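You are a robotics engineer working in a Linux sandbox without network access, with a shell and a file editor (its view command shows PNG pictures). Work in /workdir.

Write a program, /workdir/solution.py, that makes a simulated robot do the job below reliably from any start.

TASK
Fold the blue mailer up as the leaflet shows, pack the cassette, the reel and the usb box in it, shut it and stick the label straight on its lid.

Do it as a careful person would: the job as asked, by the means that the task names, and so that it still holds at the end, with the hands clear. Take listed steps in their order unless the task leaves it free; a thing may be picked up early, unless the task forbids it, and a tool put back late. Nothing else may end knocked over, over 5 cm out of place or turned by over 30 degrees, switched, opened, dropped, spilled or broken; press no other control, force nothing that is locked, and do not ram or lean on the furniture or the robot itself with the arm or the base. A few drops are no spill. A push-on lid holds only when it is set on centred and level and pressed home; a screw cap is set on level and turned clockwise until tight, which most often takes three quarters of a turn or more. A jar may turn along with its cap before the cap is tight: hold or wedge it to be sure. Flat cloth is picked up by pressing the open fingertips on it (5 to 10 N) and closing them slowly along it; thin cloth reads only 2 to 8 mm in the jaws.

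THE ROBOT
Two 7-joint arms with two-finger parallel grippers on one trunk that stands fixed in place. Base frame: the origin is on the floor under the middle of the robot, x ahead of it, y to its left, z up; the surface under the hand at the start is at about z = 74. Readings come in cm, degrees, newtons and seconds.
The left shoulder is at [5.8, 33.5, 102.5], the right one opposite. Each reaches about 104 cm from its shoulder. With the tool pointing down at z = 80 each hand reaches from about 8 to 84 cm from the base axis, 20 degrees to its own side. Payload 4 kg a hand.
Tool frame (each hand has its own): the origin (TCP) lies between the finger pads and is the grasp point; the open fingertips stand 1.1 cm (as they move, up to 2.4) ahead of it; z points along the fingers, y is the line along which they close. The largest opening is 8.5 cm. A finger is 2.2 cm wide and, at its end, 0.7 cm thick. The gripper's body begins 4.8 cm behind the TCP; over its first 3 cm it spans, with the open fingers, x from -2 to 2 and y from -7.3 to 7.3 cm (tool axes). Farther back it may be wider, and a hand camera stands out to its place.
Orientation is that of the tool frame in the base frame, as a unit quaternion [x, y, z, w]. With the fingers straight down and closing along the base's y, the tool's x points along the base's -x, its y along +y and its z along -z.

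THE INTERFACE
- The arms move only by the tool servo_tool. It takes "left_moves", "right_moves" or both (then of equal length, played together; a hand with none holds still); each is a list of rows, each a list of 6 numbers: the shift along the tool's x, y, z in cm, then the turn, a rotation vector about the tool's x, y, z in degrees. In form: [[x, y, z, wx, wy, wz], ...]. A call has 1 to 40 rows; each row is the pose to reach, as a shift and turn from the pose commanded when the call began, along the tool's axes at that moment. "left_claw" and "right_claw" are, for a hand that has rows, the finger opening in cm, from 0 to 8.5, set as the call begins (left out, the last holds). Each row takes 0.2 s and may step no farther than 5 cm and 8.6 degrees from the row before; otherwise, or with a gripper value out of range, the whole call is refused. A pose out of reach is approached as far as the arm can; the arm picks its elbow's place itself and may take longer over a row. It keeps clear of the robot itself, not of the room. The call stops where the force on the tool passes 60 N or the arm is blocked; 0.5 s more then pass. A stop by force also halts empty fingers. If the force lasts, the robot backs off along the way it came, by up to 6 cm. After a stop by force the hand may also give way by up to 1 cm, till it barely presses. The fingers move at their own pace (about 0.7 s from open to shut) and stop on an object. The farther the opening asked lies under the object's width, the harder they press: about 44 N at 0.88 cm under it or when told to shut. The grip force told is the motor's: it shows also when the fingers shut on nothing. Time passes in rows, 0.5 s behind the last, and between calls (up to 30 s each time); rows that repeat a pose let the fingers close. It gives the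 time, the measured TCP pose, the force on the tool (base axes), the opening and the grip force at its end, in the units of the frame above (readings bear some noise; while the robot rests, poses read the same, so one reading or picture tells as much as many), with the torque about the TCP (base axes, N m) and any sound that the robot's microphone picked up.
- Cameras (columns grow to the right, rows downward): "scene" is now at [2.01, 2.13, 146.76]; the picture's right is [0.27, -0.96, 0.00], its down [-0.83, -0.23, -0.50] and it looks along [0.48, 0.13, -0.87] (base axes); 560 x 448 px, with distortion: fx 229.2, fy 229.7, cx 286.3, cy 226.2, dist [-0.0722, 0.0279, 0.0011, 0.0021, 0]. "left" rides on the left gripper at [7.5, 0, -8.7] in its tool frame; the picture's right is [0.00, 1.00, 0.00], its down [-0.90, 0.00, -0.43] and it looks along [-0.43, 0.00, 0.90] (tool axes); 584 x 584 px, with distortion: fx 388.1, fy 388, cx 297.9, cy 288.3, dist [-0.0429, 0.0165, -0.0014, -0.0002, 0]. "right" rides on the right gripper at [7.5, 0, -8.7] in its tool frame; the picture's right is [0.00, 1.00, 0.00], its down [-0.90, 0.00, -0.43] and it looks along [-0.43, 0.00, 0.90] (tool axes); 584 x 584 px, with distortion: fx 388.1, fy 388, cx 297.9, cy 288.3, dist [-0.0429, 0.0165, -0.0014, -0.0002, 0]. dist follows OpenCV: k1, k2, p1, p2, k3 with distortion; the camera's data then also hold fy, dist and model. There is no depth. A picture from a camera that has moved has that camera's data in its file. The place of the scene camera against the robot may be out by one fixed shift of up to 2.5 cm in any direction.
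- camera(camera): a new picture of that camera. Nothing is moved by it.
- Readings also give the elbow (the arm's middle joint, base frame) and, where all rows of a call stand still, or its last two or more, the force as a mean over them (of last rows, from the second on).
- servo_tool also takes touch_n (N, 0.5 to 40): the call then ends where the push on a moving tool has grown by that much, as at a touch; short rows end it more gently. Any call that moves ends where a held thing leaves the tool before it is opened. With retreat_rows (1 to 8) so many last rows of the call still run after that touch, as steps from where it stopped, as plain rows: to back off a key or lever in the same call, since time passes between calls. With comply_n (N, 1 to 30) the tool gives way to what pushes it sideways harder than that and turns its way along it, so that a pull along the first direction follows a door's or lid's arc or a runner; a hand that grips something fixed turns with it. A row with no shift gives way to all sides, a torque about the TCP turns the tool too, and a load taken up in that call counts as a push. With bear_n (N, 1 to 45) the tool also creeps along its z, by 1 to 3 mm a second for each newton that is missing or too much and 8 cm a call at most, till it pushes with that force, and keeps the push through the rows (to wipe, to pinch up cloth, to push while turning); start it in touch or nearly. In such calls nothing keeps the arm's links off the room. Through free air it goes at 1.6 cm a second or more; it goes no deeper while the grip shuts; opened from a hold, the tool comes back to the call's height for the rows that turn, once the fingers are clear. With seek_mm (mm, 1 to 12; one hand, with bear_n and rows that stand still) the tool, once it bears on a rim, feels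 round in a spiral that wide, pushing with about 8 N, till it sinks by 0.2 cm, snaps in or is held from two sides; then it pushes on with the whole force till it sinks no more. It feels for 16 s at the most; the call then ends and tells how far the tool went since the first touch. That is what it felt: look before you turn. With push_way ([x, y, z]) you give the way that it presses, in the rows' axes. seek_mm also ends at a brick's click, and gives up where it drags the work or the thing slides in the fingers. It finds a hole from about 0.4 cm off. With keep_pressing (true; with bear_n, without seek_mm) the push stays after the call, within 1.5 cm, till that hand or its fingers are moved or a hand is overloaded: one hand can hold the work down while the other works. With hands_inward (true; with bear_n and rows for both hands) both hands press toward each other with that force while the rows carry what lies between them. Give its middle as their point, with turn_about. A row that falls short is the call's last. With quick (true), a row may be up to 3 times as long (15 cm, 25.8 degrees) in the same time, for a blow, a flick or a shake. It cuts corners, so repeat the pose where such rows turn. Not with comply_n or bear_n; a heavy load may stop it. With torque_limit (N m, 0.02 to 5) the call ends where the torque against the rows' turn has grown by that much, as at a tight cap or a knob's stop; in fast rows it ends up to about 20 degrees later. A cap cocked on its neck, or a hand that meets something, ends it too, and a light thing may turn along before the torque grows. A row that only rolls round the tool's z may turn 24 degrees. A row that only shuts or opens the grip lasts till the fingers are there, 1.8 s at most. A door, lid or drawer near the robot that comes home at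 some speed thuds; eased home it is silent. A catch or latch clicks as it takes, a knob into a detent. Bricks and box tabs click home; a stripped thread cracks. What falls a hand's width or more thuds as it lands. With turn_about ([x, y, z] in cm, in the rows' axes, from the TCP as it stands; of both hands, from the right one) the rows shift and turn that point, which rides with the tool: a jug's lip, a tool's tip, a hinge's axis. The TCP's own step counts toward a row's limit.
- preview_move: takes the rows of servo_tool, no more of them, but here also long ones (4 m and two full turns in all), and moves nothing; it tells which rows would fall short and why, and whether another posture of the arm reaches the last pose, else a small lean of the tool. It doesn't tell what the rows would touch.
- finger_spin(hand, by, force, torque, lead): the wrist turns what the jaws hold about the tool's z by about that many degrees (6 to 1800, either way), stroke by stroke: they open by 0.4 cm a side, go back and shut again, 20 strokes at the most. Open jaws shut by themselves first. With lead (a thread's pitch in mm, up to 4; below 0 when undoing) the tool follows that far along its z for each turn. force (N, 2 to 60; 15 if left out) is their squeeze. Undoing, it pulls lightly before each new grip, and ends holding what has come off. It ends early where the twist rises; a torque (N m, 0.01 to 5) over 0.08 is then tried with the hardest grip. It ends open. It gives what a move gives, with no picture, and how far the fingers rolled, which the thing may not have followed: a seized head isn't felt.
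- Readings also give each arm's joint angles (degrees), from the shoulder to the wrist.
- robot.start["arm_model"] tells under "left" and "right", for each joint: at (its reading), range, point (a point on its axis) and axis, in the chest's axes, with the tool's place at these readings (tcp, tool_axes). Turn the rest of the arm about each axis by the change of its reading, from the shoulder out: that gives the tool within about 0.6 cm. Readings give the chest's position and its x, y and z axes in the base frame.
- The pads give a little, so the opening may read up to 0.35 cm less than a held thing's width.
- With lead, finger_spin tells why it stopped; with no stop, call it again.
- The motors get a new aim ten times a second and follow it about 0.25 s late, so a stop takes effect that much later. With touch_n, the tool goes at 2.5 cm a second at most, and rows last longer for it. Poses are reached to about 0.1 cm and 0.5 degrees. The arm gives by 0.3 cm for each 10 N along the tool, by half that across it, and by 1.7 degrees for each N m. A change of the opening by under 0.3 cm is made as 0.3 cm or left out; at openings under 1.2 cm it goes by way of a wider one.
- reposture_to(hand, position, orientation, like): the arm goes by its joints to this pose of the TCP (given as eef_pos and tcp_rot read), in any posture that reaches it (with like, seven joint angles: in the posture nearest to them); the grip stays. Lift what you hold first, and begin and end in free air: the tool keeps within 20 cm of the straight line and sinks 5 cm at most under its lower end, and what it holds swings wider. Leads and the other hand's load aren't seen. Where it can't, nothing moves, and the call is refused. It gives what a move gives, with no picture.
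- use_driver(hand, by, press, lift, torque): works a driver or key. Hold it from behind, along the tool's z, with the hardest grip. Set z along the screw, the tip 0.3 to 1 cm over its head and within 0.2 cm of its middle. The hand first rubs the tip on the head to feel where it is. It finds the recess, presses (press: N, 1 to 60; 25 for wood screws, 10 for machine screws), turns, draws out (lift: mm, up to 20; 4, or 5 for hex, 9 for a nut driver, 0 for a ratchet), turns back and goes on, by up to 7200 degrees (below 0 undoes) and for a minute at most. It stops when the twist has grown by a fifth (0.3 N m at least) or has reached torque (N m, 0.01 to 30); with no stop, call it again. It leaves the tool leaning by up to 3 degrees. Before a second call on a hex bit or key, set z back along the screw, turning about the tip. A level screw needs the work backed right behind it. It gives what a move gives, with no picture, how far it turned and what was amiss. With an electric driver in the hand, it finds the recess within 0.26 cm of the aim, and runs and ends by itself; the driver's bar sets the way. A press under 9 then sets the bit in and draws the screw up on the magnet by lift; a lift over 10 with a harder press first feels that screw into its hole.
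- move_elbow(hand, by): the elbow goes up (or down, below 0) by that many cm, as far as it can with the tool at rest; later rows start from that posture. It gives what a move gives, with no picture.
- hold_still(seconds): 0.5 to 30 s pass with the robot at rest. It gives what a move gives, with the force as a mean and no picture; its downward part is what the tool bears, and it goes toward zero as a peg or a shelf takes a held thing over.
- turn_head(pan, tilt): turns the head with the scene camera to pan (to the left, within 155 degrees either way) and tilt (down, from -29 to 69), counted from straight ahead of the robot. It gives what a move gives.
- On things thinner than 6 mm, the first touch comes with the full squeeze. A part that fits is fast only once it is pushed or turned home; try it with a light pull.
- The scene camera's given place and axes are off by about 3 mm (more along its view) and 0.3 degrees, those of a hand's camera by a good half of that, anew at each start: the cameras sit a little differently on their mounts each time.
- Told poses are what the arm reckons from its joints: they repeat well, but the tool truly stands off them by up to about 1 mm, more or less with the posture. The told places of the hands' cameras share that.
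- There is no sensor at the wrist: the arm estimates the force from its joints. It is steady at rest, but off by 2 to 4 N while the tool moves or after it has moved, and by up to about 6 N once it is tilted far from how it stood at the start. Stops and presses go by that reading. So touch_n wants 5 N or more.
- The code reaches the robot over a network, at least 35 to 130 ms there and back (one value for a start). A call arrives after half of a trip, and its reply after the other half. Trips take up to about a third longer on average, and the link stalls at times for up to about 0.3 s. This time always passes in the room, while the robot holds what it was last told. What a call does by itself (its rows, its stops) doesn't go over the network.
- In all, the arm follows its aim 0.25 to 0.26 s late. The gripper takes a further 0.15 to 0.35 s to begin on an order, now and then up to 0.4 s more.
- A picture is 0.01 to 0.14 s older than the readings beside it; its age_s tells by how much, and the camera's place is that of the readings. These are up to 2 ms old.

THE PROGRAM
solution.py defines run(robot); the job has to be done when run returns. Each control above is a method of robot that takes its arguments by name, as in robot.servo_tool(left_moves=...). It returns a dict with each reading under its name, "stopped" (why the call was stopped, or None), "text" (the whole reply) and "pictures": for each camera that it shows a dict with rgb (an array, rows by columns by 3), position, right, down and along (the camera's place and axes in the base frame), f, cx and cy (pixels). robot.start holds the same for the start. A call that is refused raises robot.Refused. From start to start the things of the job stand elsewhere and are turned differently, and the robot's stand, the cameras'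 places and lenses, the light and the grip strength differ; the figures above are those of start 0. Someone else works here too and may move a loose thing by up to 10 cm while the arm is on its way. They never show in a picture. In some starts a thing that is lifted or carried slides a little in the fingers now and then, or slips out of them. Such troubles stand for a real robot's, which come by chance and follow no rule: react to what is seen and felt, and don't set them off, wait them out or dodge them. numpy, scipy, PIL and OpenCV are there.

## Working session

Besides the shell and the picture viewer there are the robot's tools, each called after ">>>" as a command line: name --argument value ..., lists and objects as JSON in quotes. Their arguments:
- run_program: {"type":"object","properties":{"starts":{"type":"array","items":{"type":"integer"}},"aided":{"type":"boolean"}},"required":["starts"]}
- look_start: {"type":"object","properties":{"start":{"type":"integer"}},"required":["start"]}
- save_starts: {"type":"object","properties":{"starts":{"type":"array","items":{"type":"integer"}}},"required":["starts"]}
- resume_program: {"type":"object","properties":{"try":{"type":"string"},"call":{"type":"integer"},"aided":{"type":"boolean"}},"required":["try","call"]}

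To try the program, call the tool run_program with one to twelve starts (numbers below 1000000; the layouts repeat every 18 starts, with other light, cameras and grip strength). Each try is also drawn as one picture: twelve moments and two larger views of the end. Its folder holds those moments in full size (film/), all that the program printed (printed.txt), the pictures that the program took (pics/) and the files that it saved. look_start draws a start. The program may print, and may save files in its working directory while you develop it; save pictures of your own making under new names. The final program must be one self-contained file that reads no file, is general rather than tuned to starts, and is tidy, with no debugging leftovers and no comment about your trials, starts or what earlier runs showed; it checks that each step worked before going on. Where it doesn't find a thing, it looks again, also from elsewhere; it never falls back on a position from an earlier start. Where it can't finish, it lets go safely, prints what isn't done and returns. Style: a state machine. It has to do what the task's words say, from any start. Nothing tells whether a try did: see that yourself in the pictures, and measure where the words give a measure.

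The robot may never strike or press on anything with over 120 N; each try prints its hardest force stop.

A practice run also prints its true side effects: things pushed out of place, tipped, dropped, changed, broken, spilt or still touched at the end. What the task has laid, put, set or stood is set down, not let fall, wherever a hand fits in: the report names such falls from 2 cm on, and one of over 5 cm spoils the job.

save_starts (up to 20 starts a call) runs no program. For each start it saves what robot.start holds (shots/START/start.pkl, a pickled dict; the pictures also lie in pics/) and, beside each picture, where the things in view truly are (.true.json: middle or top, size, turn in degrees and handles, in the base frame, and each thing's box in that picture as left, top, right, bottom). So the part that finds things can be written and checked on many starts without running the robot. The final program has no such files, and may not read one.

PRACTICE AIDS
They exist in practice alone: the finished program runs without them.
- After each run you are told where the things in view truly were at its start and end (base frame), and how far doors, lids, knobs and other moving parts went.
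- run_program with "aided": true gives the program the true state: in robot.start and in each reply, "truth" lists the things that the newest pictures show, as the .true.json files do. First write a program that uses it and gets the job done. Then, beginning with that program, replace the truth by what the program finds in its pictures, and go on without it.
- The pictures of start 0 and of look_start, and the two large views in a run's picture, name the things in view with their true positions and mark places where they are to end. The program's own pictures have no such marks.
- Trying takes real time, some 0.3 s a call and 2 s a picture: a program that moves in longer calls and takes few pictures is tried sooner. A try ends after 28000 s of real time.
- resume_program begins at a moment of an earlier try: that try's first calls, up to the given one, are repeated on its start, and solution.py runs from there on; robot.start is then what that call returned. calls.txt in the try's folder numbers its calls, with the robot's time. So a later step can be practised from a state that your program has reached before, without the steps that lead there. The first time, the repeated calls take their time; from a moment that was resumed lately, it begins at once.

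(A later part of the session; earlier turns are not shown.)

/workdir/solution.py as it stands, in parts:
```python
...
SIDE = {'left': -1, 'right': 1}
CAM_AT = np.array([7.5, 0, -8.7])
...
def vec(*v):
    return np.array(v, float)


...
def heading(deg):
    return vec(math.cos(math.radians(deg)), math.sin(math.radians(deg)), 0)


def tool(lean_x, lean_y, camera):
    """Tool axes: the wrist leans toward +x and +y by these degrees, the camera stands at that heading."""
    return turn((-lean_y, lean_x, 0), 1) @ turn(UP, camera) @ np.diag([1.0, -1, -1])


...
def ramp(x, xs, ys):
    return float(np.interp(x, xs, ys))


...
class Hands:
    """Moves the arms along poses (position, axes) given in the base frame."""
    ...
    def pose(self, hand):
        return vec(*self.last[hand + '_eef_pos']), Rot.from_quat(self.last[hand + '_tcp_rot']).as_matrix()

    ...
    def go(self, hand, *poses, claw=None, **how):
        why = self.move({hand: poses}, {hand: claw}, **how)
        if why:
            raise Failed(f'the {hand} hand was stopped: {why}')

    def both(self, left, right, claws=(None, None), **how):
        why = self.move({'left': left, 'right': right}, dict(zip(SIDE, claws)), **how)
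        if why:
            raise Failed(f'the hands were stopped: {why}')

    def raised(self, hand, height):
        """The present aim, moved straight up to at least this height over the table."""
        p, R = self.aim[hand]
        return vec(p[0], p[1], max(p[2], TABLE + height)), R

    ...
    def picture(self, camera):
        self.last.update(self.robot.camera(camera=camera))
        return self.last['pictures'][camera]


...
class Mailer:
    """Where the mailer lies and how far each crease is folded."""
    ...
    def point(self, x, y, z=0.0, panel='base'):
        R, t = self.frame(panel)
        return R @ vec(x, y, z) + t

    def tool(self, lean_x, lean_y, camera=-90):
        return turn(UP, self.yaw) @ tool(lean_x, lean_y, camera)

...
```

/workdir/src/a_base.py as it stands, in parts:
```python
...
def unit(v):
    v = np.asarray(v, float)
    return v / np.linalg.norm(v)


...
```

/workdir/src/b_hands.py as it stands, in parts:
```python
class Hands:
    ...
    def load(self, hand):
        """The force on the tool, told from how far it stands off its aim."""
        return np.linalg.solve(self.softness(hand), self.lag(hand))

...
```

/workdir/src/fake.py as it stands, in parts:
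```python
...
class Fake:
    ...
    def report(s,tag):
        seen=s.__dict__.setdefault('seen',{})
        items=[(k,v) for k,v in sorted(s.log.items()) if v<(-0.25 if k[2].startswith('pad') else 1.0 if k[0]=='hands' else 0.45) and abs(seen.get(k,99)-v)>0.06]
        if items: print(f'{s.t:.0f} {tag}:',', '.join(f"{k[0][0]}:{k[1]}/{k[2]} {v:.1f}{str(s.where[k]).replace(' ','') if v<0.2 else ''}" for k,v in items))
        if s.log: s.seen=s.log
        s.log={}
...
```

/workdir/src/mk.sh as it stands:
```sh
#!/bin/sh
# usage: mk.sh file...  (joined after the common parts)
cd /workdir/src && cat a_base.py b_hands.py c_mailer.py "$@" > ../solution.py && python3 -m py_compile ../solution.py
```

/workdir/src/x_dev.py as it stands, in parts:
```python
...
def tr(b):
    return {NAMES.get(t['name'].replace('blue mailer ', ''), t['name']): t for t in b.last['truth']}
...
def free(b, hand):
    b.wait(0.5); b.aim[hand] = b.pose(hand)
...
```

```bash
cd /workdir/src; cat fake.py; cat ../dev/kin.py ../dev/ortho.py ../dev/sheet.py; for i in 10 11 12 13 14 15 16 17 18 19 20 21 22 23 24 25; do echo "--- e$i"; if [ $i -ge 20 ]; then cat e$i.py; fi; done
```

```text
"""Offline stand-in: checks rows, reach and clearances of a program (dev only)."""
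import pickle, sys, math, numpy as np, cv2, runpy
from scipy.spatial.transform import Rotation as Rot
from scipy.spatial import cKDTree
def unit(v): v=np.asarray(v,float); return v/np.linalg.norm(v)
exec(open('/workdir/dev/kin.py').read())
def boxpts(x0,x1,y0,y1,z0,z1,d=0.8):
    g=[np.linspace(a,b,max(2,int((b-a)/d)+2)) for a,b in((x0,x1),(y0,y1),(z0,z1))]
    P=np.stack(np.meshgrid(*g,indexing='ij'),-1); m=np.ones(P.shape[:3],bool); m[1:-1,1:-1,1:-1]=False
    return P[m]
_c={}
def cloud(w):
    w=round(w,1)
    if w in _c: return _c[w]
    tip=math.sqrt(5.715**2-(w/2-0.53)**2)-3.3; out={}
    yk,zk=np.interp(w,[0,4,8.5],[6.2,6.7,7.4]),np.interp(w,[0,4,8.5],[-6.1,-7,-8.8])
    for s,n in((1,'+'),(-1,'-')):
        out['pad'+n]=boxpts(-1.1,1.1,w/2,w/2+.75,tip-3.7,tip,0.5)*[1,s,1]
        line=[(w/2+1,tip-3.6),(w/2+2.7,tip-4.1),(w/2+3.1,tip-4.6),(yk,zk+.4),(yk-.5,zk-.6),(3.9,-8.8)]
        L=np.vstack([np.linspace(a,b,7) for a,b in zip(line,line[1:])])
        inner=np.linspace((w/2+.5,tip-3.6),(1.3,-7),7)
        out['link'+n]=np.vstack([[(x,s*y,z) for y,z in L for x in(-1.4,0,1.4)],[(x,s*y,z) for y,z in inner for x in(-2,0,2)]])
    out['palm']=np.vstack([boxpts(-1.8,1.8,-2,2,-6,-4.7),boxpts(-1.8,1.8,-3.8,3.8,-9.5,-7.5)])
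    out['body']=np.array([(3.9*math.cos(a),3.9*math.sin(a),z) for a in np.linspace(0,6.28,25) for z in np.arange(-9.7,-30,-1.0)])
    out['cam']=boxpts(6.7,10.2,-1.6,1.6,-11.5,-8); out['vis']=boxpts(3,8.5,-4.5,4.5,-17,-13.5); out['box']=boxpts(-5.2,-3.9,-2,2,-12,-8)
    u=np.random.RandomState(0).randn(300,3); out['wrist']=6*u/np.linalg.norm(u,axis=1)[:,None]+[0,0,-31]
    names=np.concatenate([[k]*len(v) for k,v in out.items()]); _c[w]=np.vstack(list(out.values())),names
    return _c[w]
def poly_dist(P,poly):
    a=poly; b=np.roll(poly,-1,0); e=b-a; d=P[:,None,:2]-a; t=np.clip((d*e).sum(-1)/(e*e).sum(-1),0,1)
    dist=np.linalg.norm(d-t[...,None]*e,axis=-1).min(1); cr=e[:,0]*d[...,1]-e[:,1]*d[...,0]
    inside=(cr>=0).all(1)|(cr<=0).all(1); dz=np.abs(P[:,2]-.15)-.15
    return np.where(inside,dz,np.hypot(dist,np.maximum(dz,0)))
def clearance(G,M,p,R,w):
    C,names=cloud(w); W=C@R.T+p; out={}
    for n,(par,at,ax,poly) in G['PANELS'].items():
        F,t=M.frame(n); d=poly_dist((W-t)@F,poly)
        for m in (np.char.startswith(names,'pad'),~np.char.startswith(names,'pad')):
            i=np.flatnonzero(m)[d[m].argmin()]; out[n,names[i]]=d[i]
    m=~np.char.startswith(names,'pad'); i=np.flatnonzero(m)[W[m,2].argmin()]; out['table',names[i]]=W[i,2]-74
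    return out
class Fake:
    class Refused(Exception): pass
    def __init__(s,G,start,M):
        s.G=G; s.start=pickle.load(open(f'/workdir/shots/{start}/start.pkl','rb')); s.M=M; s.t=0
        s.arm={h:Arm(s.start['arm_model'][h],np.array(s.start['chest position'])) for h in('left','right')}
        s.q={h:s.arm[h].q0.copy() for h in s.arm}; s.w={h:8.5 for h in s.arm}
        s.pose={h:(np.array(s.start[h+'_eef_pos']),Rot.from_quat(s.start[h+'_tcp_rot']).as_matrix()) for h in s.arm}
        s.log={}; s.states={}; s.where={}; s.give={'left':{},'right':{}}
    def reply(s):
        r={'stopped':None,'text':'','time_s':s.t,'pictures':{}}
        for h,(p,R) in s.pose.items():
            r.update({h+'_eef_pos':p,h+'_tcp_rot':Rot.from_matrix(R).as_quat(),h+'_wrist_force':[0,0,0],h+'_gripper_width':s.w[h],h+'_joint angles':np.degrees(s.q[h]).round().tolist(),h+'_grip_force':0})
        return r
    def note(s,k,v):
        if v<s.log.get(k,1e9):
            s.log[k]=v; h=k[0] if k[0] in s.pose else 'left'; p,R=s.pose[h]; F,t=s.M.frame(); s.where[k]=np.round((p+2.39*R[:,2]-t)@F,1).tolist()
    def servo_tool(s,**a):
        base=dict(s.pose); n=len(a.get('left_moves') or a['right_moves']); s.t+=0.2*n+0.6
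        for h in s.arm:
            if a.get(h+'_claw') is not None: s.w[h]=a[h+'_claw']
        for i in range(n):
            for h in s.arm:
                if h+'_moves' not in a: continue
                r=np.array(a[h+'_moves'][i]); p0,R0=base[h]; p=p0+R0@r[:3]; R=R0@Rot.from_rotvec(r[3:],degrees=True).as_matrix()
                dp=np.linalg.norm(p-s.pose[h][0]); da=np.degrees(Rot.from_matrix(R.T@s.pose[h][1]).magnitude())
                if dp>5 or da>8.6: print('   ROW TOO LONG',h,dp,da)
                s.pose[h]=p,R
                q,e=s.arm[h].ik(p,R,s.q[h],iters=25,bias=0.15); q,e=s.arm[h].ik(p,R,q); s.q[h]=q
                if e>0.01: s.note((h,'UNREACHED',''),-e)
                lim=s.arm[h].lim; m=np.degrees(np.minimum(q-lim[:,0],lim[:,1]-q)); j=m.argmin(); s.note((h,'joint',str(j+1)),m[j]/10)
                wr=p-31*R[:,2]; d=np.linalg.norm(wr-s.arm[h].pt[1]); s.note((h,'far',''),(73-d)/3); s.note((h,'near',''),(d-28)/3); s.note((h,'pole',''),(np.hypot(*wr[:2])-14)/3)
                k=tuple(np.round(p,2))
                if k in s.states: s.M=s.states[k]; s.keyed=True
                else: s.keyed=False
            W={}
            for h in s.arm:
                p,R=s.pose[h]; p=p-s.give.get(h,{}).get(tuple(np.round(p,2)),0); W[h]=cloud(s.w[h])[0]@R.T+p
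                for k,d in clearance(s.G,s.M,p,R,s.w[h]).items(): s.note((h,*k),d)
            d,j=cKDTree(W['left']).query(W['right']); i=d.argmin(); s.note(('hands',cloud(s.w['left'])[1][j[i]],cloud(s.w['right'])[1][i]),d[i]-1)
        return s.reply()
    def hold_still(s,seconds): s.t+=seconds; return s.reply()
    def camera(s,camera): return {'pictures':{camera:None}}
    def report(s,tag):
        seen=s.__dict__.setdefault('seen',{})
        items=[(k,v) for k,v in sorted(s.log.items()) if v<(-0.25 if k[2].startswith('pad') else 1.0 if k[0]=='hands' else 0.45) and abs(seen.get(k,99)-v)>0.06]
        if items: print(f'{s.t:.0f} {tag}:',', '.join(f"{k[0][0]}:{k[1]}/{k[2]} {v:.1f}{str(s.where[k]).replace(' ','') if v<0.2 else ''}" for k,v in items))
        if s.log: s.seen=s.log
        s.log={}
def main(start,x,y,yaw,folds=None,entry='run'):
    G=runpy.run_path('/workdir/solution.py'); G=G['run'].__globals__; Mailer=G['Mailer']
    f=Fake(G,start,Mailer(x,y,yaw,folds))
    for name in('tip_at','face_push','edge_push'):
        def wrapf(fn):
            def g(self,*a,**k):
                r=fn(self,*a,**k); f.states[tuple(np.round(r[0],2))]=self; return r
            return g
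        setattr(Mailer,name,wrapf(getattr(Mailer,name)))
    old=G['Hands'].pushing
    def pushing(self,hand,pose,force):
        r=old(self,hand,pose,force); f.give[hand][tuple(np.round(r[0],2))]=r[0]-pose[0]; return r
    G['Hands'].pushing=pushing
    G['FAKE']=f; G['show']=lambda b,tag: f.report(tag)
    G['true_box']=lambda b,old=None: Mailer(x,y,yaw,old.folds if old else folds)
    G[entry](f); f.report('end')
if __name__=='__main__':
    main(6,*map(float,sys.argv[1:4]),eval(sys.argv[4]) if len(sys.argv)>4 else None)
class Arm:
    """Kinematics of one arm from the model that the robot gives."""
    def __init__(self, model, chest):
        self.q0 = np.radians(model['at']); self.lim = np.radians(model['range'])
        self.pt = np.array(model['point']) + chest; self.ax = np.array([unit(a) for a in model['axis']])
        self.tcp = np.array(model['tcp']) + chest
        self.R0 = Rot.from_matrix(np.array(model['tool_axes']).T).as_matrix()
        self.K = [np.cross(np.eye(3), a) for a in self.ax]
    def fk(self, q):
        R = np.eye(3); t = np.zeros(3); pts = []; axes = []
        for i in range(7):
            pts.append(R @ self.pt[i] + t); axes.append(R @ self.ax[i])
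            d = q[i] - self.q0[i]; K = self.K[i]
            E = np.eye(3) + math.sin(d) * K + (1 - math.cos(d)) * (K @ K)
            t = t + R @ (self.pt[i] - E @ self.pt[i]); R = R @ E
        return R @ self.tcp + t, R @ self.R0, np.array(pts), np.array(axes)
    def ik(self, p, R, q, iters=40, bias=0.0):
        q = np.array(q, float)
        for _ in range(iters):
            pc, Rc, pts, axes = self.fk(q)
            e = np.r_[(p - pc) / 30, Rot.from_matrix(R @ Rc.T).as_rotvec()]
            if np.abs(e).max() < 2e-3 and not bias: break
            J = np.vstack([np.cross(axes, pc - pts).T / 30, axes.T])
            Ji = J.T @ np.linalg.inv(J @ J.T + 1e-3 * np.eye(6))
            u = (q - self.lim.mean(1)) / (np.ptp(self.lim, axis=1) / 2)
            dq = Ji @ e - (np.eye(7) - Ji @ J) @ (bias * u ** 7)
            q = np.clip(q + dq * min(1, 0.3 / max(np.abs(dq).max(), 1e-9)), self.lim[:, 0], self.lim[:, 1])
        return q, np.abs(e).max()
import pickle, numpy as np, cv2
def proj(pc,P):
    d=P-pc['position']; z=d@pc['along']; x=d@pc['right']/z; y=d@pc['down']/z
    k1,k2,p1,p2,k3=pc['dist']; r2=x*x+y*y; f=1+k1*r2+k2*r2*r2+k3*r2**3
    xd=x*f+2*p1*x*y+p2*(r2+2*x*x); yd=y*f+p1*(r2+2*y*y)+2*p2*x*y
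    return np.stack([pc['f']*xd+pc['cx'],pc['fy']*yd+pc['cy']],-1),z,r2
if __name__=='__main__':
    T,out=pickle.load(open('runs/003_start6/views.pkl','rb'))
    c=np.array([45.4,0.3,74.3]); a=np.radians(-84.5)
    S=30
    X,Y=np.meshgrid(np.arange(-25*S,25*S)/S,np.arange(31*S,-14*S,-1)/S)
    P=np.stack([c[0]+X*np.cos(a)-Y*np.sin(a),c[1]+X*np.sin(a)+Y*np.cos(a),X*0+c[2]],-1)
    best=np.full(X.shape,1e9); im=np.zeros(X.shape+(3,),np.uint8)
    for pc in out[:10]:
        uv,z,r2=proj(pc,P); uv=uv.astype(np.float32)
        w=cv2.remap(pc['rgb'],uv[...,0],uv[...,1],cv2.INTER_CUBIC)
        ok=(uv[...,0]>2)&(uv[...,0]<581)&(uv[...,1]>2)&((uv[...,1]<335)|((uv[...,1]<500)&(abs(uv[...,0]-297)<125)))&(z>0)&(r2<1.5)
        cost=np.where(ok,z*(1+r2),1e9); m=cost<best; im[m]=w[m]; best[m]=cost[m]
    im=im[...,::-1].copy()
    for x in range(-24,25,2):
        cv2.line(im,((x+25)*S,0),((x+25)*S,8),(0,0,255)); cv2.putText(im,str(x),((x+25)*S-8,22),0,0.4,(0,0,255))
    for y in range(-12,31,2):
        cv2.line(im,(0,(31-y)*S),(8,(31-y)*S),(0,0,255)); cv2.putText(im,str(y),(10,(31-y)*S+4),0,0.4,(0,0,255))
    cv2.imwrite('pics/ortho.png',im)
    cv2.imwrite('pics/lab.png',np.hstack([p['rgb'][...,::-1] for p in out[10:]]))
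import sys,cv2,numpy as np
out,cols,size=sys.argv[1],int(sys.argv[2]),int(sys.argv[3]); ims=[]
for f in sys.argv[4:]:
    im=cv2.imread(f); s=size/max(im.shape[:2]); im=cv2.resize(im,None,fx=s,fy=s,interpolation=cv2.INTER_AREA if s<1 else cv2.INTER_CUBIC)
    c=np.zeros((size,size,3),np.uint8); c[:im.shape[0],:im.shape[1]]=im[:size,:size]; cv2.putText(c,'/'.join(f.split('/')[-3::2]),(4,size-6),0,0.45,(0,255,255),1); ims.append(c)
while len(ims)%cols: ims.append(np.zeros_like(ims[0]))
cv2.imwrite(out,np.vstack([np.hstack(ims[i:i+cols]) for i in range(0,len(ims),cols)]))
--- e10
--- e11
--- e12
--- e13
--- e14
--- e15
--- e16
--- e17
--- e18
--- e19
--- e20

def run(robot):
    j = Job(robot); b = j.b; resync(b)
    j.sync(front=91, back=91, lid=-9, left_back_ear=90, left_front_ear=90, right_back_ear=87, right_front_ear=93)
    if 'truth' not in b.last: b.both([j.M.tip_at(-22,0,20,j.M.tool(-55,0)), j.M.tip_at(-22,0,7,j.M.tool(-55,0))], [j.M.tip_at(3,0.7,20,j.M.tool(13,-1,-135)), j.M.tip_at(3,0.7,0.3,j.M.tool(13,-1,-135))], (0,0)); show(b, 'init')
    j.side_roll('left')
--- e21

def run(robot):
    j = Job(robot); b = j.b; hand = 'left'
    show(b, 'start')
    print(b.last['text'][-400:])
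    p, R = b.pose(hand)
    b.go(hand, (p, R), claw=1.6, rest=3); show(b, 'w')
    for k in range(2, 12):
        print(b.move({hand: [(p - 0.3 * k * UP, R)]}, rest=3) or "", end=""); show(b, f'down {k} {b.pose(hand)[0][2]} {b.opening(hand)}')
        if b.force(hand)[2] > 42: break
    b.wait(2); show(b, 'dwelt')
    print(b.last['text'][-400:])
    b.go(hand, (p, R), claw=2.5, rest=4); show(b, 'open')
    b.go(hand, (p + 8 * UP, R)); show(b, 'up')
    b.wait(10); show(b, 'dwelt')
    b.picture(hand)
--- e22

def run(robot):
    j = Job(robot); b = j.b
    j.sync(front=91, back=91, lid=-9, left_back_ear=90, left_front_ear=90, right_back_ear=87, right_front_ear=93, left_outer=90, left_top=90, left_inner=90)
    M = j.M
    if 'truth' not in b.last: b.both([M.tip_at(-9,2,20,M.tool(0,-10)), M.tip_at(-9,2,11,M.tool(0,-33))], [M.tip_at(14,-3,14,M.tool(13,-1,-135))], (2.5,0)); show(b, 'init')
    s = -1
    Rh = M.tool(s * 13, -1, -90 - 45 * s)
    b.both([M.tip_at(-8, -2, 12, M.tool(-10, -15))], [M.tip_at(20, -6, 12, M.tool(15, 0))], (0, 0))
    j.hold("left", s * 2.8, 0.3, Rh, 22, via=[M.tip_at(s * 3, -1, 10, Rh), M.tip_at(s * 2.8, 0, 4, Rh)]); show(b, 'swapped')
    j.sync()
    j.side_lift('right')
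    j.side_roll('right')
--- e23

DONE = dict(front=91, back=91, lid=-10, **{f'{h}_{n}': 90 for h in SIDE for n in ('back_ear', 'front_ear', 'outer', 'top', 'inner')})
def run(robot):
    j = Job(robot); b = j.b
    j.items = {'cassette': dict(centre=[76.5, -14.7, 74.8], yaw=-70), 'reel': dict(centre=[45.3, -29.3, 74.8], yaw=0), 'usb box': dict(centre=[64.8, -19.9, 74.8], yaw=152)}
    if 'truth' not in b.last:
        b.last['truth'] = []; j.sync(**DONE); M = j.M
        b.both([M.tip_at(-14,-3,14,M.tool(-13,-1,-45))], [M.tip_at(9,2,20,M.tool(0,-10)), M.tip_at(9,-2,11,M.tool(0,-33))], (0,2.5)); show(b, 'init')
    j.sync(**DONE); j.M.x, j.M.y, j.M.yaw = 46.0, -0.1, -82.6
    M = j.M
    b.both([M.tip_at(-22, -6, 12, M.tool(-10, -5))], [M.tip_at(20, -4, 12, M.tool(0, -5))], (0, 0))
    if b.last['truth']: b.picture('scene')
    j.sync(); show(b, 'start')
    j.pack('usb box', 4.2, -2.2, 0.3, -1.7)
    j.pack('cassette', 5.2, 1.8, 0.3)
    j.pack('reel', 5.4, 1.6, 1.9)
    b.go('right', j.M.tip_at(20, -4, 12, M.tool(0, -5)))
    j.grip_wall('left')
    j.wing('right', -8)
--- e24

DONE = dict(front=91, back=91, lid=-10, **{f'{h}_{n}': 90 for h in SIDE for n in ('back_ear', 'front_ear', 'outer', 'top', 'inner')})
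def run(robot):
    j = Job(robot); b = j.b
    ONLY.extend(['lid', 'tuck', 'left wing', 'right wing', 'back', 'front'])
    j.sync(**DONE); M = j.M
    if 'truth' not in b.last:
        b.both([M.tip_at(-22,-6,12,M.tool(-10,-5))], [M.tip_at(20,-4,12,M.tool(0,-5))], (0,2.5)); j.grip_wall('left'); show(b, 'init')
    j.tuck('right', -9)
    j.wing('right', -8)
    j.leave_wall('left')
    j.grip_wall('right')
    j.wing('left', -8)
    j.leave_wall('right')
    if 'truth' in b.last: b.picture('scene')
    j.sync(); show(b, 'ready')
    j.shut('left', -9)
--- e25

DONE = dict(front=91, back=91, lid=-10, tuck=63, **{f'{h}_{n}': 90 for h in SIDE for n in ('back_ear', 'front_ear', 'outer', 'top', 'inner', 'wing')})
def run(robot):
    j = Job(robot); b = j.b
    ONLY.extend(['lid', 'tuck', 'left wing', 'right wing', 'back', 'front'])
    b.wait(0.5)
    j.sync(**DONE); M = j.M
    if 'truth' not in b.last: b.both([M.tip_at(-22,-4,15,M.tool(-40,0,0))], [M.tip_at(23,-4,11,M.tool(0,-14))], (5,3)); show(b, 'init')
    j.shut('left', -9)
```

View /workdir/pics/top.png

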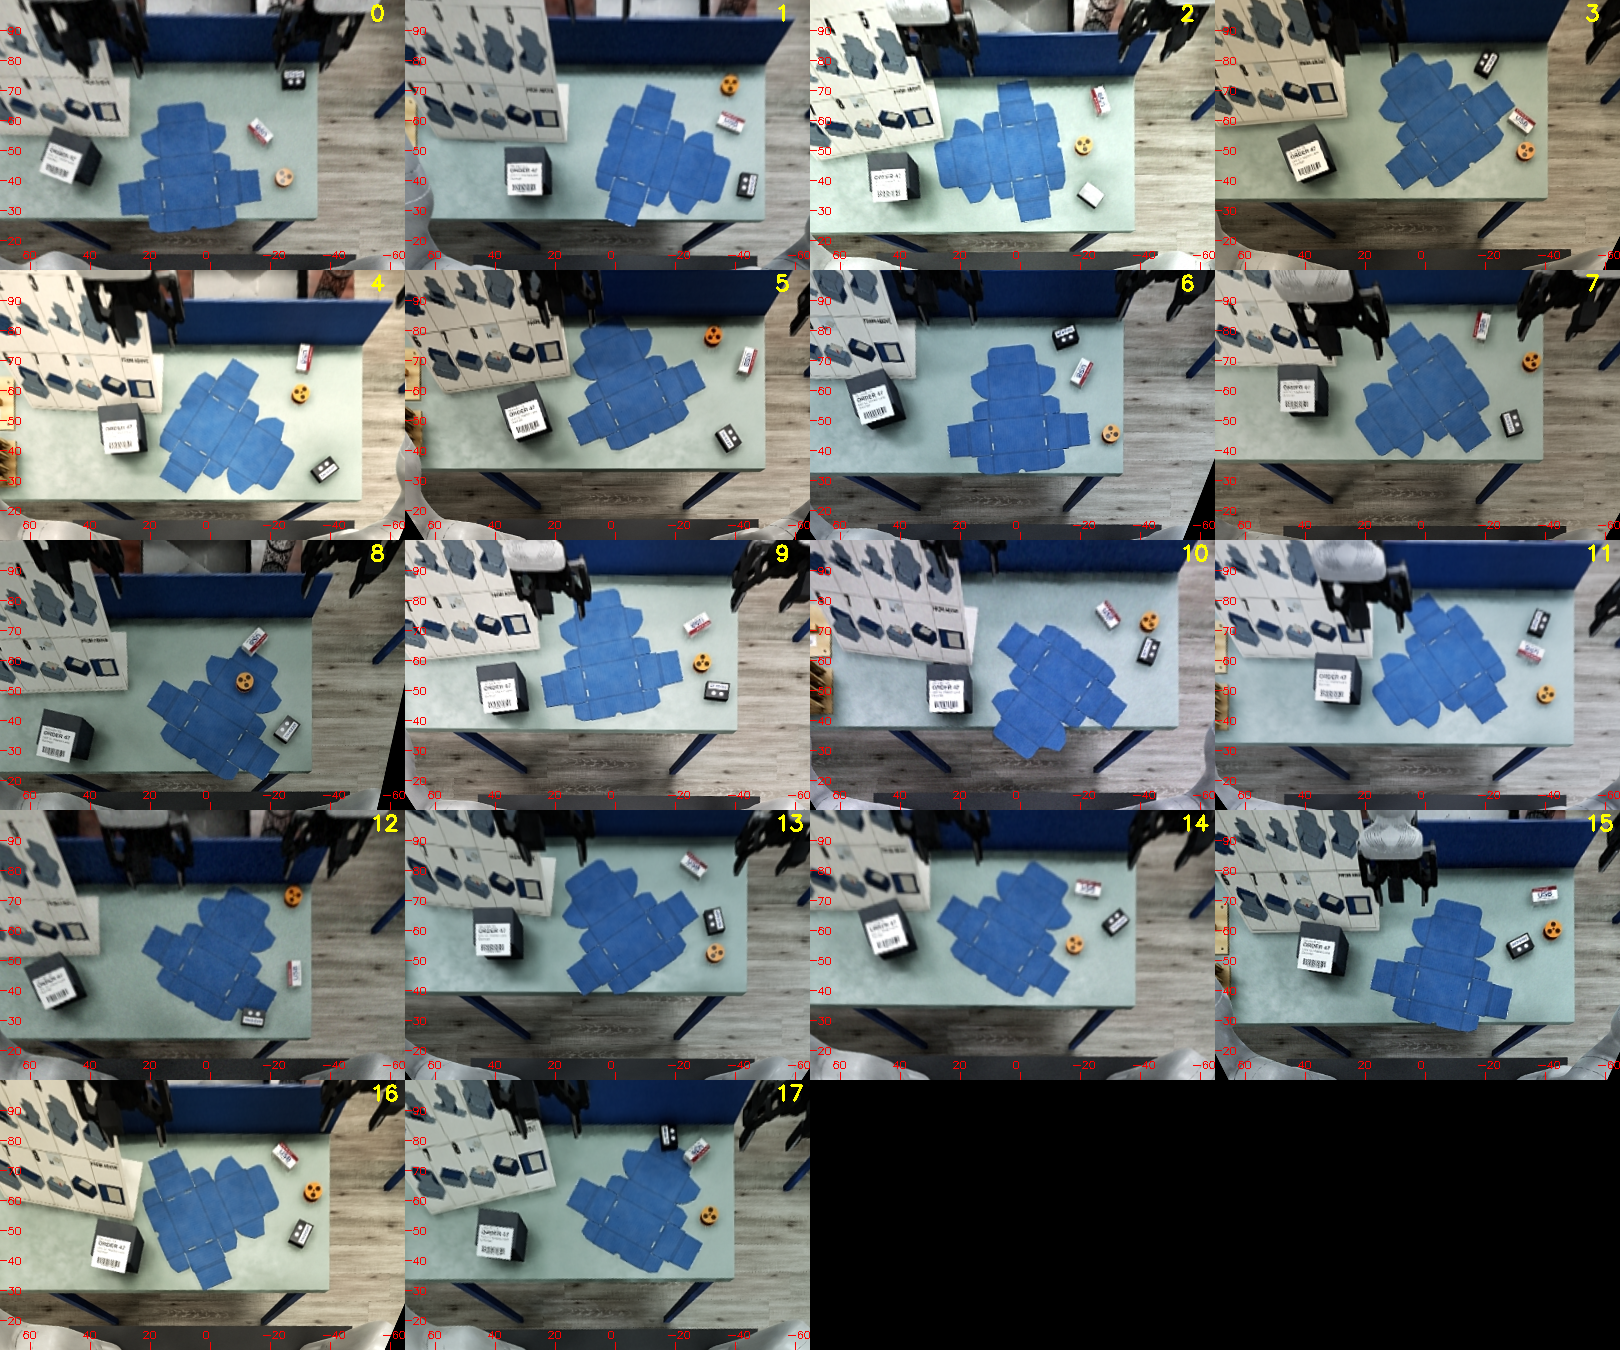

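View /workdir/start0/pics/000_scene.png

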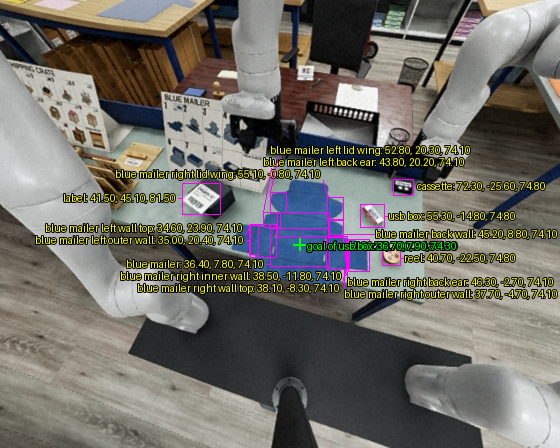

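```bash
cd /workdir; python3 - <<'E'
import json,glob,pickle,numpy as np
names=set()
for s in range(18):
    T={}
    for f in sorted(glob.glob(f'shots/{s}/pics/*.true.json')):
        for t in json.load(open(f))['things']: T[t['name']]=t
    names|=set(T)
    st=pickle.load(open(f'shots/{s}/start.pkl','rb'))
    o=[]
    for n,t in T.items():
        if 'mailer ' in n and 'leaf' not in n or 'goal' in n: continue
        if 'centre' in t: o.append(f"{n[:9]}({t['centre'][0]:.0f},{t['centre'][1]:.0f},{t['centre'][2]:.1f};{t.get('yaw')})")
    print(s,' '.join(o),'| head',st['head pan, tilt'],np.round(st['left_eef_pos']),np.round(st['right_eef_pos']),round(st['pictures']['scene']['f']),round(st['pictures']['left']['f']),st['pictures']['left']['rgb'].shape[:2])
print(names)
print(json.load(open('shots/6/pics/000_scene.true.json'))['things'][:3])
E
ls runs/044_start6 runs/044_start6/pics | head -40
```

```text
0 blue mail(36,8,74.1;-84.0) cassette(72,-26,74.8;-89.0) reel(41,-22,74.8;64.0) usb box(55,-15,74.8;44.0) label(42,45,81.5;-111.0) | head [15.6, 60.1] [ 42.  19. 108.] [ 52. -17.  99.] 229 388 (584, 584)
1 blue mail(49,-8,74.2;163.0) cassette(39,-42,74.8;170.0) reel(71,-37,74.8;-152.0) usb box(59,-37,74.8;-112.0) label(37,27,81.5;-89.0) | head [-1.6, 57.3] [ 54.   3. 107.] [ 46. -41. 109.] 245 388 (584, 584)
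2 blue mail(49,-2,74.2;10.0) cassette(34,-24,74.8;-128.0) reel(50,-22,74.8;-19.0) usb box(65,-27,74.8;18.0) label(35,38,81.5;-86.0) | head [1.9, 53.4] [52. 14. 99.] [ 56. -29.  98.] 244 388 (584, 584)
3 blue mail(54,-7,74.1;-53.0) cassette(76,-19,74.8;150.0) reel(48,-31,74.8;-171.0) usb box(57,-30,74.8;-128.0) label(41,36,81.5;-69.0) label fee(45,37,77.7;-69.0) | head [5.1, 52.8] [ 44.  12. 108.] [ 44. -32. 108.] 281 388 (584, 584)
4 blue mail(47,2,74.2;148.0) cassette(33,-36,74.8;127.0) reel(57,-28,74.8;-131.0) usb box(68,-29,74.8;171.0) label(39,28,81.5;-85.0) label fee(43,28,77.7;-85.0) | head [3.5, 60.0] [ 44.  13. 105.] [ 54. -41. 103.] 290 388 (584, 584)
5 blue mail(55,-6,74.2;-65.0) cassette(43,-36,74.8;32.0) reel(76,-31,74.8;153.0) usb box(68,-42,74.8;164.0) label(45,27,81.5;-71.0) label fee(48,29,77.7;-71.0) | head [0.4, 52.1] [ 53.  11. 101.] [ 49. -40. 104.] 299 388 (584, 584)
6 blue mail(45,0,74.1;-85.0) cassette(76,-15,74.8;-70.0) reel(45,-29,74.8;-78.0) usb box(65,-20,74.8;152.0) label(50,43,81.5;-73.0) | head [5.9, 54.8] [ 52.  14. 103.] [ 49. -23. 106.] 312 388 (584, 584)
7 blue mail(62,-4,74.2;36.0) cassette(49,-28,74.8;18.0) reel(69,-34,74.8;-132.0) usb box(80,-18,74.8;-13.0) label(53,38,81.5;-90.0) | head [3.9, 51.3] [ 44.  14. 106.] [ 49. -23. 104.] 278 388 (584, 584)
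8 blue mail(37,-1,74.1;-123.0) cassette(36,-25,74.8;143.0) reel(52,-11,75.1;-133.0) usb box(65,-15,75.0;138.0) label(29,46,81.5;-103.0) leaflet(59,48,87.3;-88.0) | head [13.0, 59.8] [ 49.  23. 105.] [ 49. -23. 104.] 298 388 (584, 584)
9 blue mail(54,2,74.1;-79.0) cassette(50,-32,74.8;-97.0) reel(59,-27,74.8;-89.0) usb box(72,-25,74.8;121.0) label(44,36,81.5;-83.0) label fee(48,36,77.7;-83.0) | head [-1.8, 52.2] [53. 14. 98.] [ 48. -26. 105.] 276 388 (584, 584)
10 blue mail(54,-16,74.2;53.0) cassette(62,-44,74.8;-20.0) reel(71,-44,74.8;105.0) usb box(74,-30,74.8;-144.0) label(43,20,81.5;-90.0) label fee(47,20,77.7;-90.0) | head [-8.5, 52.4] [ 54.   7. 105.] [ 53. -48. 103.] 240 388 (584, 584)
11 blue mail(61,-10,74.2;35.0) cassette(72,-37,74.8;-22.0) reel(49,-39,74.8;164.0) usb box(62,-34,74.8;66.0) label(47,27,81.5;-93.0) label fee(51,27,77.7;-93.0) | head [-2.8, 49.7] [ 45.  10. 104.] [ 48. -41. 100.] 265 388 (584, 584)
12 blue mail(45,-0,74.2;-119.0) cassette(29,-14,75.0;82.0) reel(68,-27,74.8;-57.0) usb box(44,-28,74.8;2.0) label(36,46,81.5;-66.0) | head [14.1, 61.9] [ 45.  11. 103.] [ 50. -21. 100.] 246 388 (584, 584)
13 blue mail(54,-6,74.1;-55.0) cassette(60,-33,74.8;-167.0) reel(50,-33,74.8;-67.0) usb box(78,-26,74.8;-128.0) label(50,35,81.5;-89.0) | head [0.8, 50.0] [ 45.  10. 108.] [ 54. -32.  98.] 275 388 (584, 584)
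14 blue mail(52,5,74.1;-123.0) cassette(60,-32,74.8;130.0) reel(52,-18,74.8;63.0) usb box(70,-23,74.8;-99.0) label(50,39,81.5;-72.0) | head [3.9, 63.3] [ 44.  12. 107.] [ 47. -26. 104.] 230 388 (584, 584)
15 blue mail(39,-5,74.1;-103.0) cassette(52,-30,74.8;-63.0) reel(58,-41,74.8;33.0) usb box(69,-38,74.8;-83.0) label(45,33,81.5;-98.0) label fee(49,32,77.7;-98.0) | head [0.7, 59.1] [46.  6. 99.] [ 46. -37. 106.] 309 388 (584, 584)
16 blue mail(51,7,74.2;-157.0) cassette(46,-29,74.8;154.0) reel(59,-33,74.8;-157.0) usb box(70,-24,74.8;-135.0) label(36,29,81.5;-102.0) label fee(39,29,77.7;-102.0) | head [4.7, 55.8] [ 44.  14. 106.] [ 48. -26. 105.] 298 388 (584, 584)
17 blue mail(51,-6,74.1;-119.0) cassette(78,-17,75.1;6.0) reel(53,-30,74.8;21.0) usb box(73,-26,75.1;134.0) label(40,36,81.5;-97.0) | head [16.3, 66.5] [ 44.  13. 108.] [ 46. -28. 103.] 231 388 (584, 584)
{'reel', 'blue mailer right outer wall', 'label feeder', 'label', 'blue mailer right back ear', 'blue mailer', 'blue mailer lid', 'blue mailer left outer wall', 'blue mailer right wall top', 'leaflet', 'blue mailer right front ear', 'cassette', 'blue mailer left inner wall', 'blue mailer right lid wing', 'blue mailer right inner wall', 'blue mailer left front ear', 'blue mailer back wall', 'blue mailer left wall top', 'usb box', 'blue mailer left back ear', 'blue mailer tuck flap', 'blue mailer inside', 'blue mailer left lid wing', 'blue mailer front wall'}
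[{'name': 'blue mailer', 'centre': [45.4, 0.3, 74.1], 'size': [18.6, 11.3, 0.3], 'yaw': -85.0, 'tilt': 0, 'foot_top_z': [74.0, 74.3], 'box': [267, 238, 341, 277]}, {'name': 'cassette', 'centre': [76.5, -14.7, 74.8], 'size': [7.4, 5.2, 1.6], 'yaw': -70.0, 'tilt': 0, 'foot_top_z': [74.0, 75.6], 'box': [345, 166, 373, 185]}, {'name': 'blue mailer inside', 'top': [45.8, 0.3, 74.3], 'size': [14.2, 8.6], 'yaw': -85.0}]
runs/044_start6:
calls.txt
film
film.png
pics
printed.txt
solution.py

runs/044_start6/pics:
331_left.json
331_left.png
336_left.json
336_left.png
338_left.json
338_left.png
340_left.json
340_left.png
342_left.json
342_left.png
344_left.json
344_left.png
345_right.json
345_right.png
349_right.json
349_right.png
351_right.json
351_right.png
353_right.json
353_right.png
355_right.json
355_right.png
357_right.json
357_right.png
359_left.json
359_left.png
```

```bash
cd /workdir; ls runs/03[6-9]*/pics/*.png runs/04[0-3]*/pics/*.png runs/003*/pics/*.png | head -60; python3 dev/sheet.py pics/s.png 3 584 runs/044_start6/pics/359_left.png runs/044_start6/pics/331_left.png $(ls runs/003*/pics/*left.png | sed -n '2p;4p') $(ls runs/039*/pics/*scene.png | tail -1) $(ls runs/043*/pics/*right.png | sed -n 2p)
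```

```text
runs/003_start6/pics/000_left.png
runs/003_start6/pics/000_right.png
runs/003_start6/pics/000_scene.png
runs/003_start6/pics/004_right.png
runs/003_start6/pics/006_right.png
runs/003_start6/pics/008_right.png
runs/003_start6/pics/011_right.png
runs/003_start6/pics/013_right.png
runs/003_start6/pics/015_right.png
runs/003_start6/pics/018_right.png
runs/003_start6/pics/020_right.png
runs/003_start6/pics/022_right.png
runs/003_start6/pics/024_right.png
runs/003_start6/pics/028_left.png
runs/003_start6/pics/030_left.png
runs/003_start6/pics/033_left.png
runs/036_start6/pics/149_left.png
runs/037_start6/pics/151_left.png
runs/038_start6/pics/194_scene.png
runs/039_start6/pics/271_scene.png
runs/043_start6/pics/312_right.png
runs/043_start6/pics/313_scene.png
runs/043_start6/pics/315_right.png
runs/043_start6/pics/317_right.png
runs/043_start6/pics/319_right.png
runs/043_start6/pics/321_right.png
runs/043_start6/pics/323_right.png
runs/043_start6/pics/324_scene.png
runs/043_start6/pics/326_right.png
runs/043_start6/pics/327_scene.png
runs/043_start6/pics/328_left.png
```

View /workdir/pics/s.png

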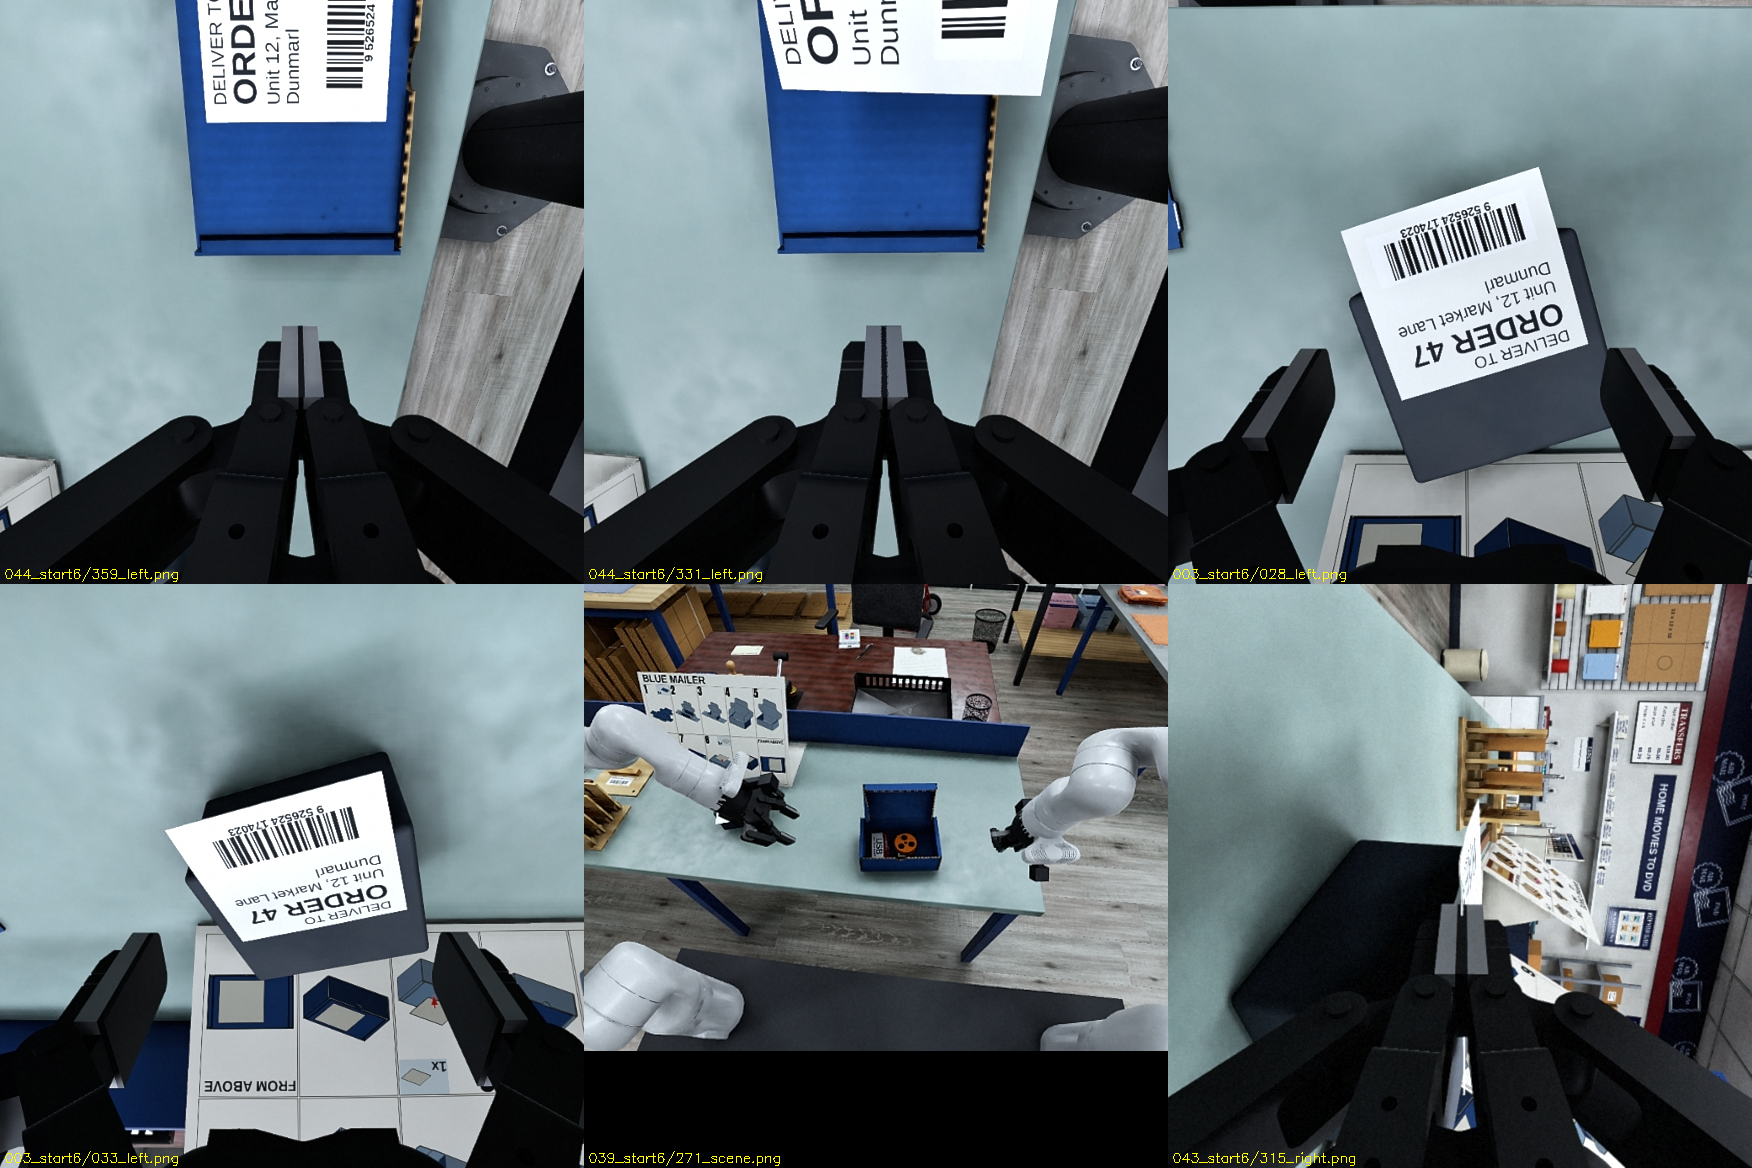

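```bash
cd /workdir/src; cat > e28.py <<'E'

import pickle
DATA = []
def snap(b, tag, *cams):
    for c in cams:
        p = b.picture(c)
        DATA.append(dict(tag=tag, cam=c, pic=p, last={k: v for k, v in b.last.items() if k not in ('pictures', 'arm_model')}))
def eye(target, R, dist):
    d = R @ vec(-0.26, 0, 0.966)
    return target - dist * d - R @ CAM_AT, R
def run(robot):
    b = Hands(robot)
    T = dict(tr(b))
    b.last.update(robot.turn_head(pan=3, tilt=58))
    home = {h: (vec(45, -35 * SIDE[h], 112), tool(0, 0, 180)) for h in SIDE}
    b.both([b.raised('left', 36), home['left']], [b.raised('right', 36), home['right']], (0, 0), rest=1)
    snap(b, 'home', 'scene'); T.update(tr(b))
    m = T['blue mailer']; M = Mailer(*m['centre'][:2], m['yaw'])
    c = M.point(0, 5.5)
    for h in SIDE:
        for cam in (180, 90 * SIDE[h]):
            lean = -10 * heading(cam)[:2] * (1 if cam == 180 else 0.5)
            p, R = eye(c + 4 * heading(cam), tool(*lean, cam), 40)
            b.go(h, (p, R), rest=1); snap(b, 'blank', h); T.update(tr(b))
        b.go(h, b.raised(h, 34), home[h])
    for n in ('usb box', 'cassette', 'reel'):
        c = vec(*T[n]['centre'])
        lean = ramp(c[0], (35, 45, 65, 80), (12, 0, 0, -12))
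        b.go('right', eye(c, tool(lean, 0, 180), 26), rest=1); snap(b, n, 'right')
    b.go('right', home['right'])
    c = vec(*T['label']['centre'])
    b.go('left', eye(c, tool(ramp(c[0], (30, 45), (15, 0)), -8, 180), 34), rest=1); snap(b, 'label', 'left')
    pickle.dump((DATA, T, b.robot.start['arm_model']), open('data.pkl', 'wb'))
E
./mk.sh x_dev.py e28.py; cd /tmp; python3 - <<'E'
import sys,json,glob; sys.path.insert(0,'/workdir/src')
import fake, runpy, numpy as np
for s in (0,7,8,10,12,17):
    G=runpy.run_path('/workdir/solution.py'); G=G['run'].__globals__
    T=[t for f in glob.glob(f'/workdir/shots/{s}/pics/*.true.json') for t in json.load(open(f))['things']]
    f=fake.Fake(G,s,G['Mailer'](50,0,-90)); f.start['truth']=T; f.turn_head=lambda **k:{}
    G['snap']=lambda b,tag,*c: f.report(tag)
    print(s); G['run'](f)
E
```

```text
0
7
5 blank: l:far/ 0.1[0.1,6.3,27.6], l:joint/6 0.2
9 blank: l:joint/6 0.4
15 blank: r:far/ 0.0[0.1,6.3,27.6], r:joint/6 0.2
18 blank: r:joint/6 0.4
8
10
6 blank: l:far/ -0.1[12.3,-2.1,27.6], l:joint/6 0.1[12.3,-2.1,27.6]
10 blank: l:joint/6 0.2
15 blank: l:UNREACHED/ -0.1[16.8,0.0,31.6], l:far/ -0.4[16.8,0.0,31.6], l:joint/4 0.0[16.8,0.0,31.6]
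19 blank: r:UNREACHED/ -1.4[7.8,0.0,27.7], r:joint/6 0.0[11.3,-1.6,27.6], r:joint/7 0.0[11.6,-1.7,27.6]
25 usb box: r:UNREACHED/ -1.5[7.8,0.0,31.6]
12
17
5 blank: l:UNREACHED/ -0.2[8.5,3.6,27.6], l:far/ -0.7[8.5,3.6,27.6], l:joint/4 0.0[8.5,3.6,27.6], l:joint/6 0.4
15 blank: l:UNREACHED/ -0.1[13.0,5.7,31.6], l:far/ -0.8[13.0,5.7,31.6]
```

```bash
cd /workdir/src; cat >> a_base.py <<'E'


def arm_span(hand, pose):
    """From the wrist's centre to the shoulder, with the tool at this pose."""
    return vec(5.8, -33.5 * SIDE[hand], 102.5) - pose[0] + 31 * pose[1][:, 2]


def reaching(hand, place, lean, camera):
    """The pose (place(R), R) that leans as little more as the arm needs to reach it."""
    lean = vec(*lean)
    for _ in range(40):
        R = tool(*lean, camera)
        span = arm_span(hand, (place(R), R))
        size = np.linalg.norm(span)
        if 30 < size < 69:
            break
        lean += unit(span[:2]) * np.sign(size - 50)
    return place(R), R


def viewing(hand, target, distance, lean, camera):
    """The pose in which the hand's camera has the target in the part of its picture that the fingers leave free."""
    return reaching(hand, lambda R: target - R @ (CAM_AT + distance * vec(-0.26, 0, 0.966)), lean, camera)
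E
python3 - <<'E'
s=open('e28.py').read()
s=s.replace("eye(c + 4 * heading(cam), tool(*lean, cam), 40)","viewing(h, c + 4 * heading(cam), 40, lean, cam)").replace("eye(c, tool(lean, 0, 180), 26)","viewing('right', c, 26, (0, 0), 180)").replace("eye(c, tool(ramp(c[0], (30, 45), (15, 0)), -8, 180), 34)","viewing('left', c, 34, (0, -8), 180)").replace("lean = -10 * heading","lean = -6 * heading")
open('e28.py','w').write(s)
E
./mk.sh x_dev.py e28.py; cd /tmp; cat > /tmp/f1.py <<'E'
import sys,json,glob; sys.path.insert(0,'/workdir/src')
import fake, runpy, numpy as np
for s in range(18):
    G=runpy.run_path('/workdir/solution.py'); G=G['run'].__globals__
    T=[t for f in glob.glob(f'/workdir/shots/{s}/pics/*.true.json') for t in json.load(open(f))['things']]
    f=fake.Fake(G,s,G['Mailer'](50,0,-90)); f.start['truth']=T; f.turn_head=lambda **k:{}
    G['snap']=lambda b,tag,*c: f.report(tag)
    print(s); G['run'](f)
E
time python3 f1.py
```

```text
0
1
18 blank: r:UNREACHED/ -1.3[7.9,-2.7,27.7], r:joint/6 0.0[11.7,-5.5,27.7], r:joint/7 0.0[12.1,-5.8,27.7]
24 usb box: r:UNREACHED/ -1.5[7.9,-2.7,31.6], r:joint/7 0.1[24.6,-4.1,34.1]
2
3
4
15 blank: r:joint/7 0.2[3.2,-9.7,27.7]
18 blank: r:UNREACHED/ -1.7[-2.3,-5.7,27.7], r:joint/6 0.0[2.7,-9.4,27.7]
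24 usb box: r:UNREACHED/ -1.9[-2.3,-5.7,31.6]
5
15 blank: r:UNREACHED/ -0.1[4.2,5.4,27.7], r:joint/6 0.0[4.2,5.4,27.7], r:joint/7 0.0[7.6,4.2,28.6]
19 blank: r:UNREACHED/ -1.7[-0.7,8.6,27.7]
25 usb box: r:UNREACHED/ -1.8[-0.7,8.6,31.6], r:joint/7 0.3
6
7
8
9
10
19 blank: r:UNREACHED/ -1.4[6.8,0.0,27.7], r:joint/6 0.0[11.0,-3.1,27.7], r:joint/7 0.1[11.5,-3.4,27.7]
25 usb box: r:UNREACHED/ -1.6[6.8,0.0,31.6], r:joint/7 0.0[24.2,-3.1,34.1]
11
15 blank: r:UNREACHED/ -0.0[5.1,3.7,27.7], r:joint/6 0.0[5.1,3.7,27.7], r:joint/7 0.1[8.4,2.8,28.6]
19 blank: r:UNREACHED/ -1.7[-0.1,7.3,27.7]
24 usb box: r:UNREACHED/ -1.9[-0.1,7.3,31.6], r:joint/7 0.3
12
13
14
15
19 blank: r:UNREACHED/ -1.6[0.6,-5.6,27.7], r:joint/6 0.0[5.2,-9.0,27.7], r:joint/7 0.1[5.6,-9.3,27.7]
25 usb box: r:UNREACHED/ -1.7[0.6,-5.6,31.6]
16
17
real	1m37.886s
user	1m36.851s
sys	0m0.296s
```

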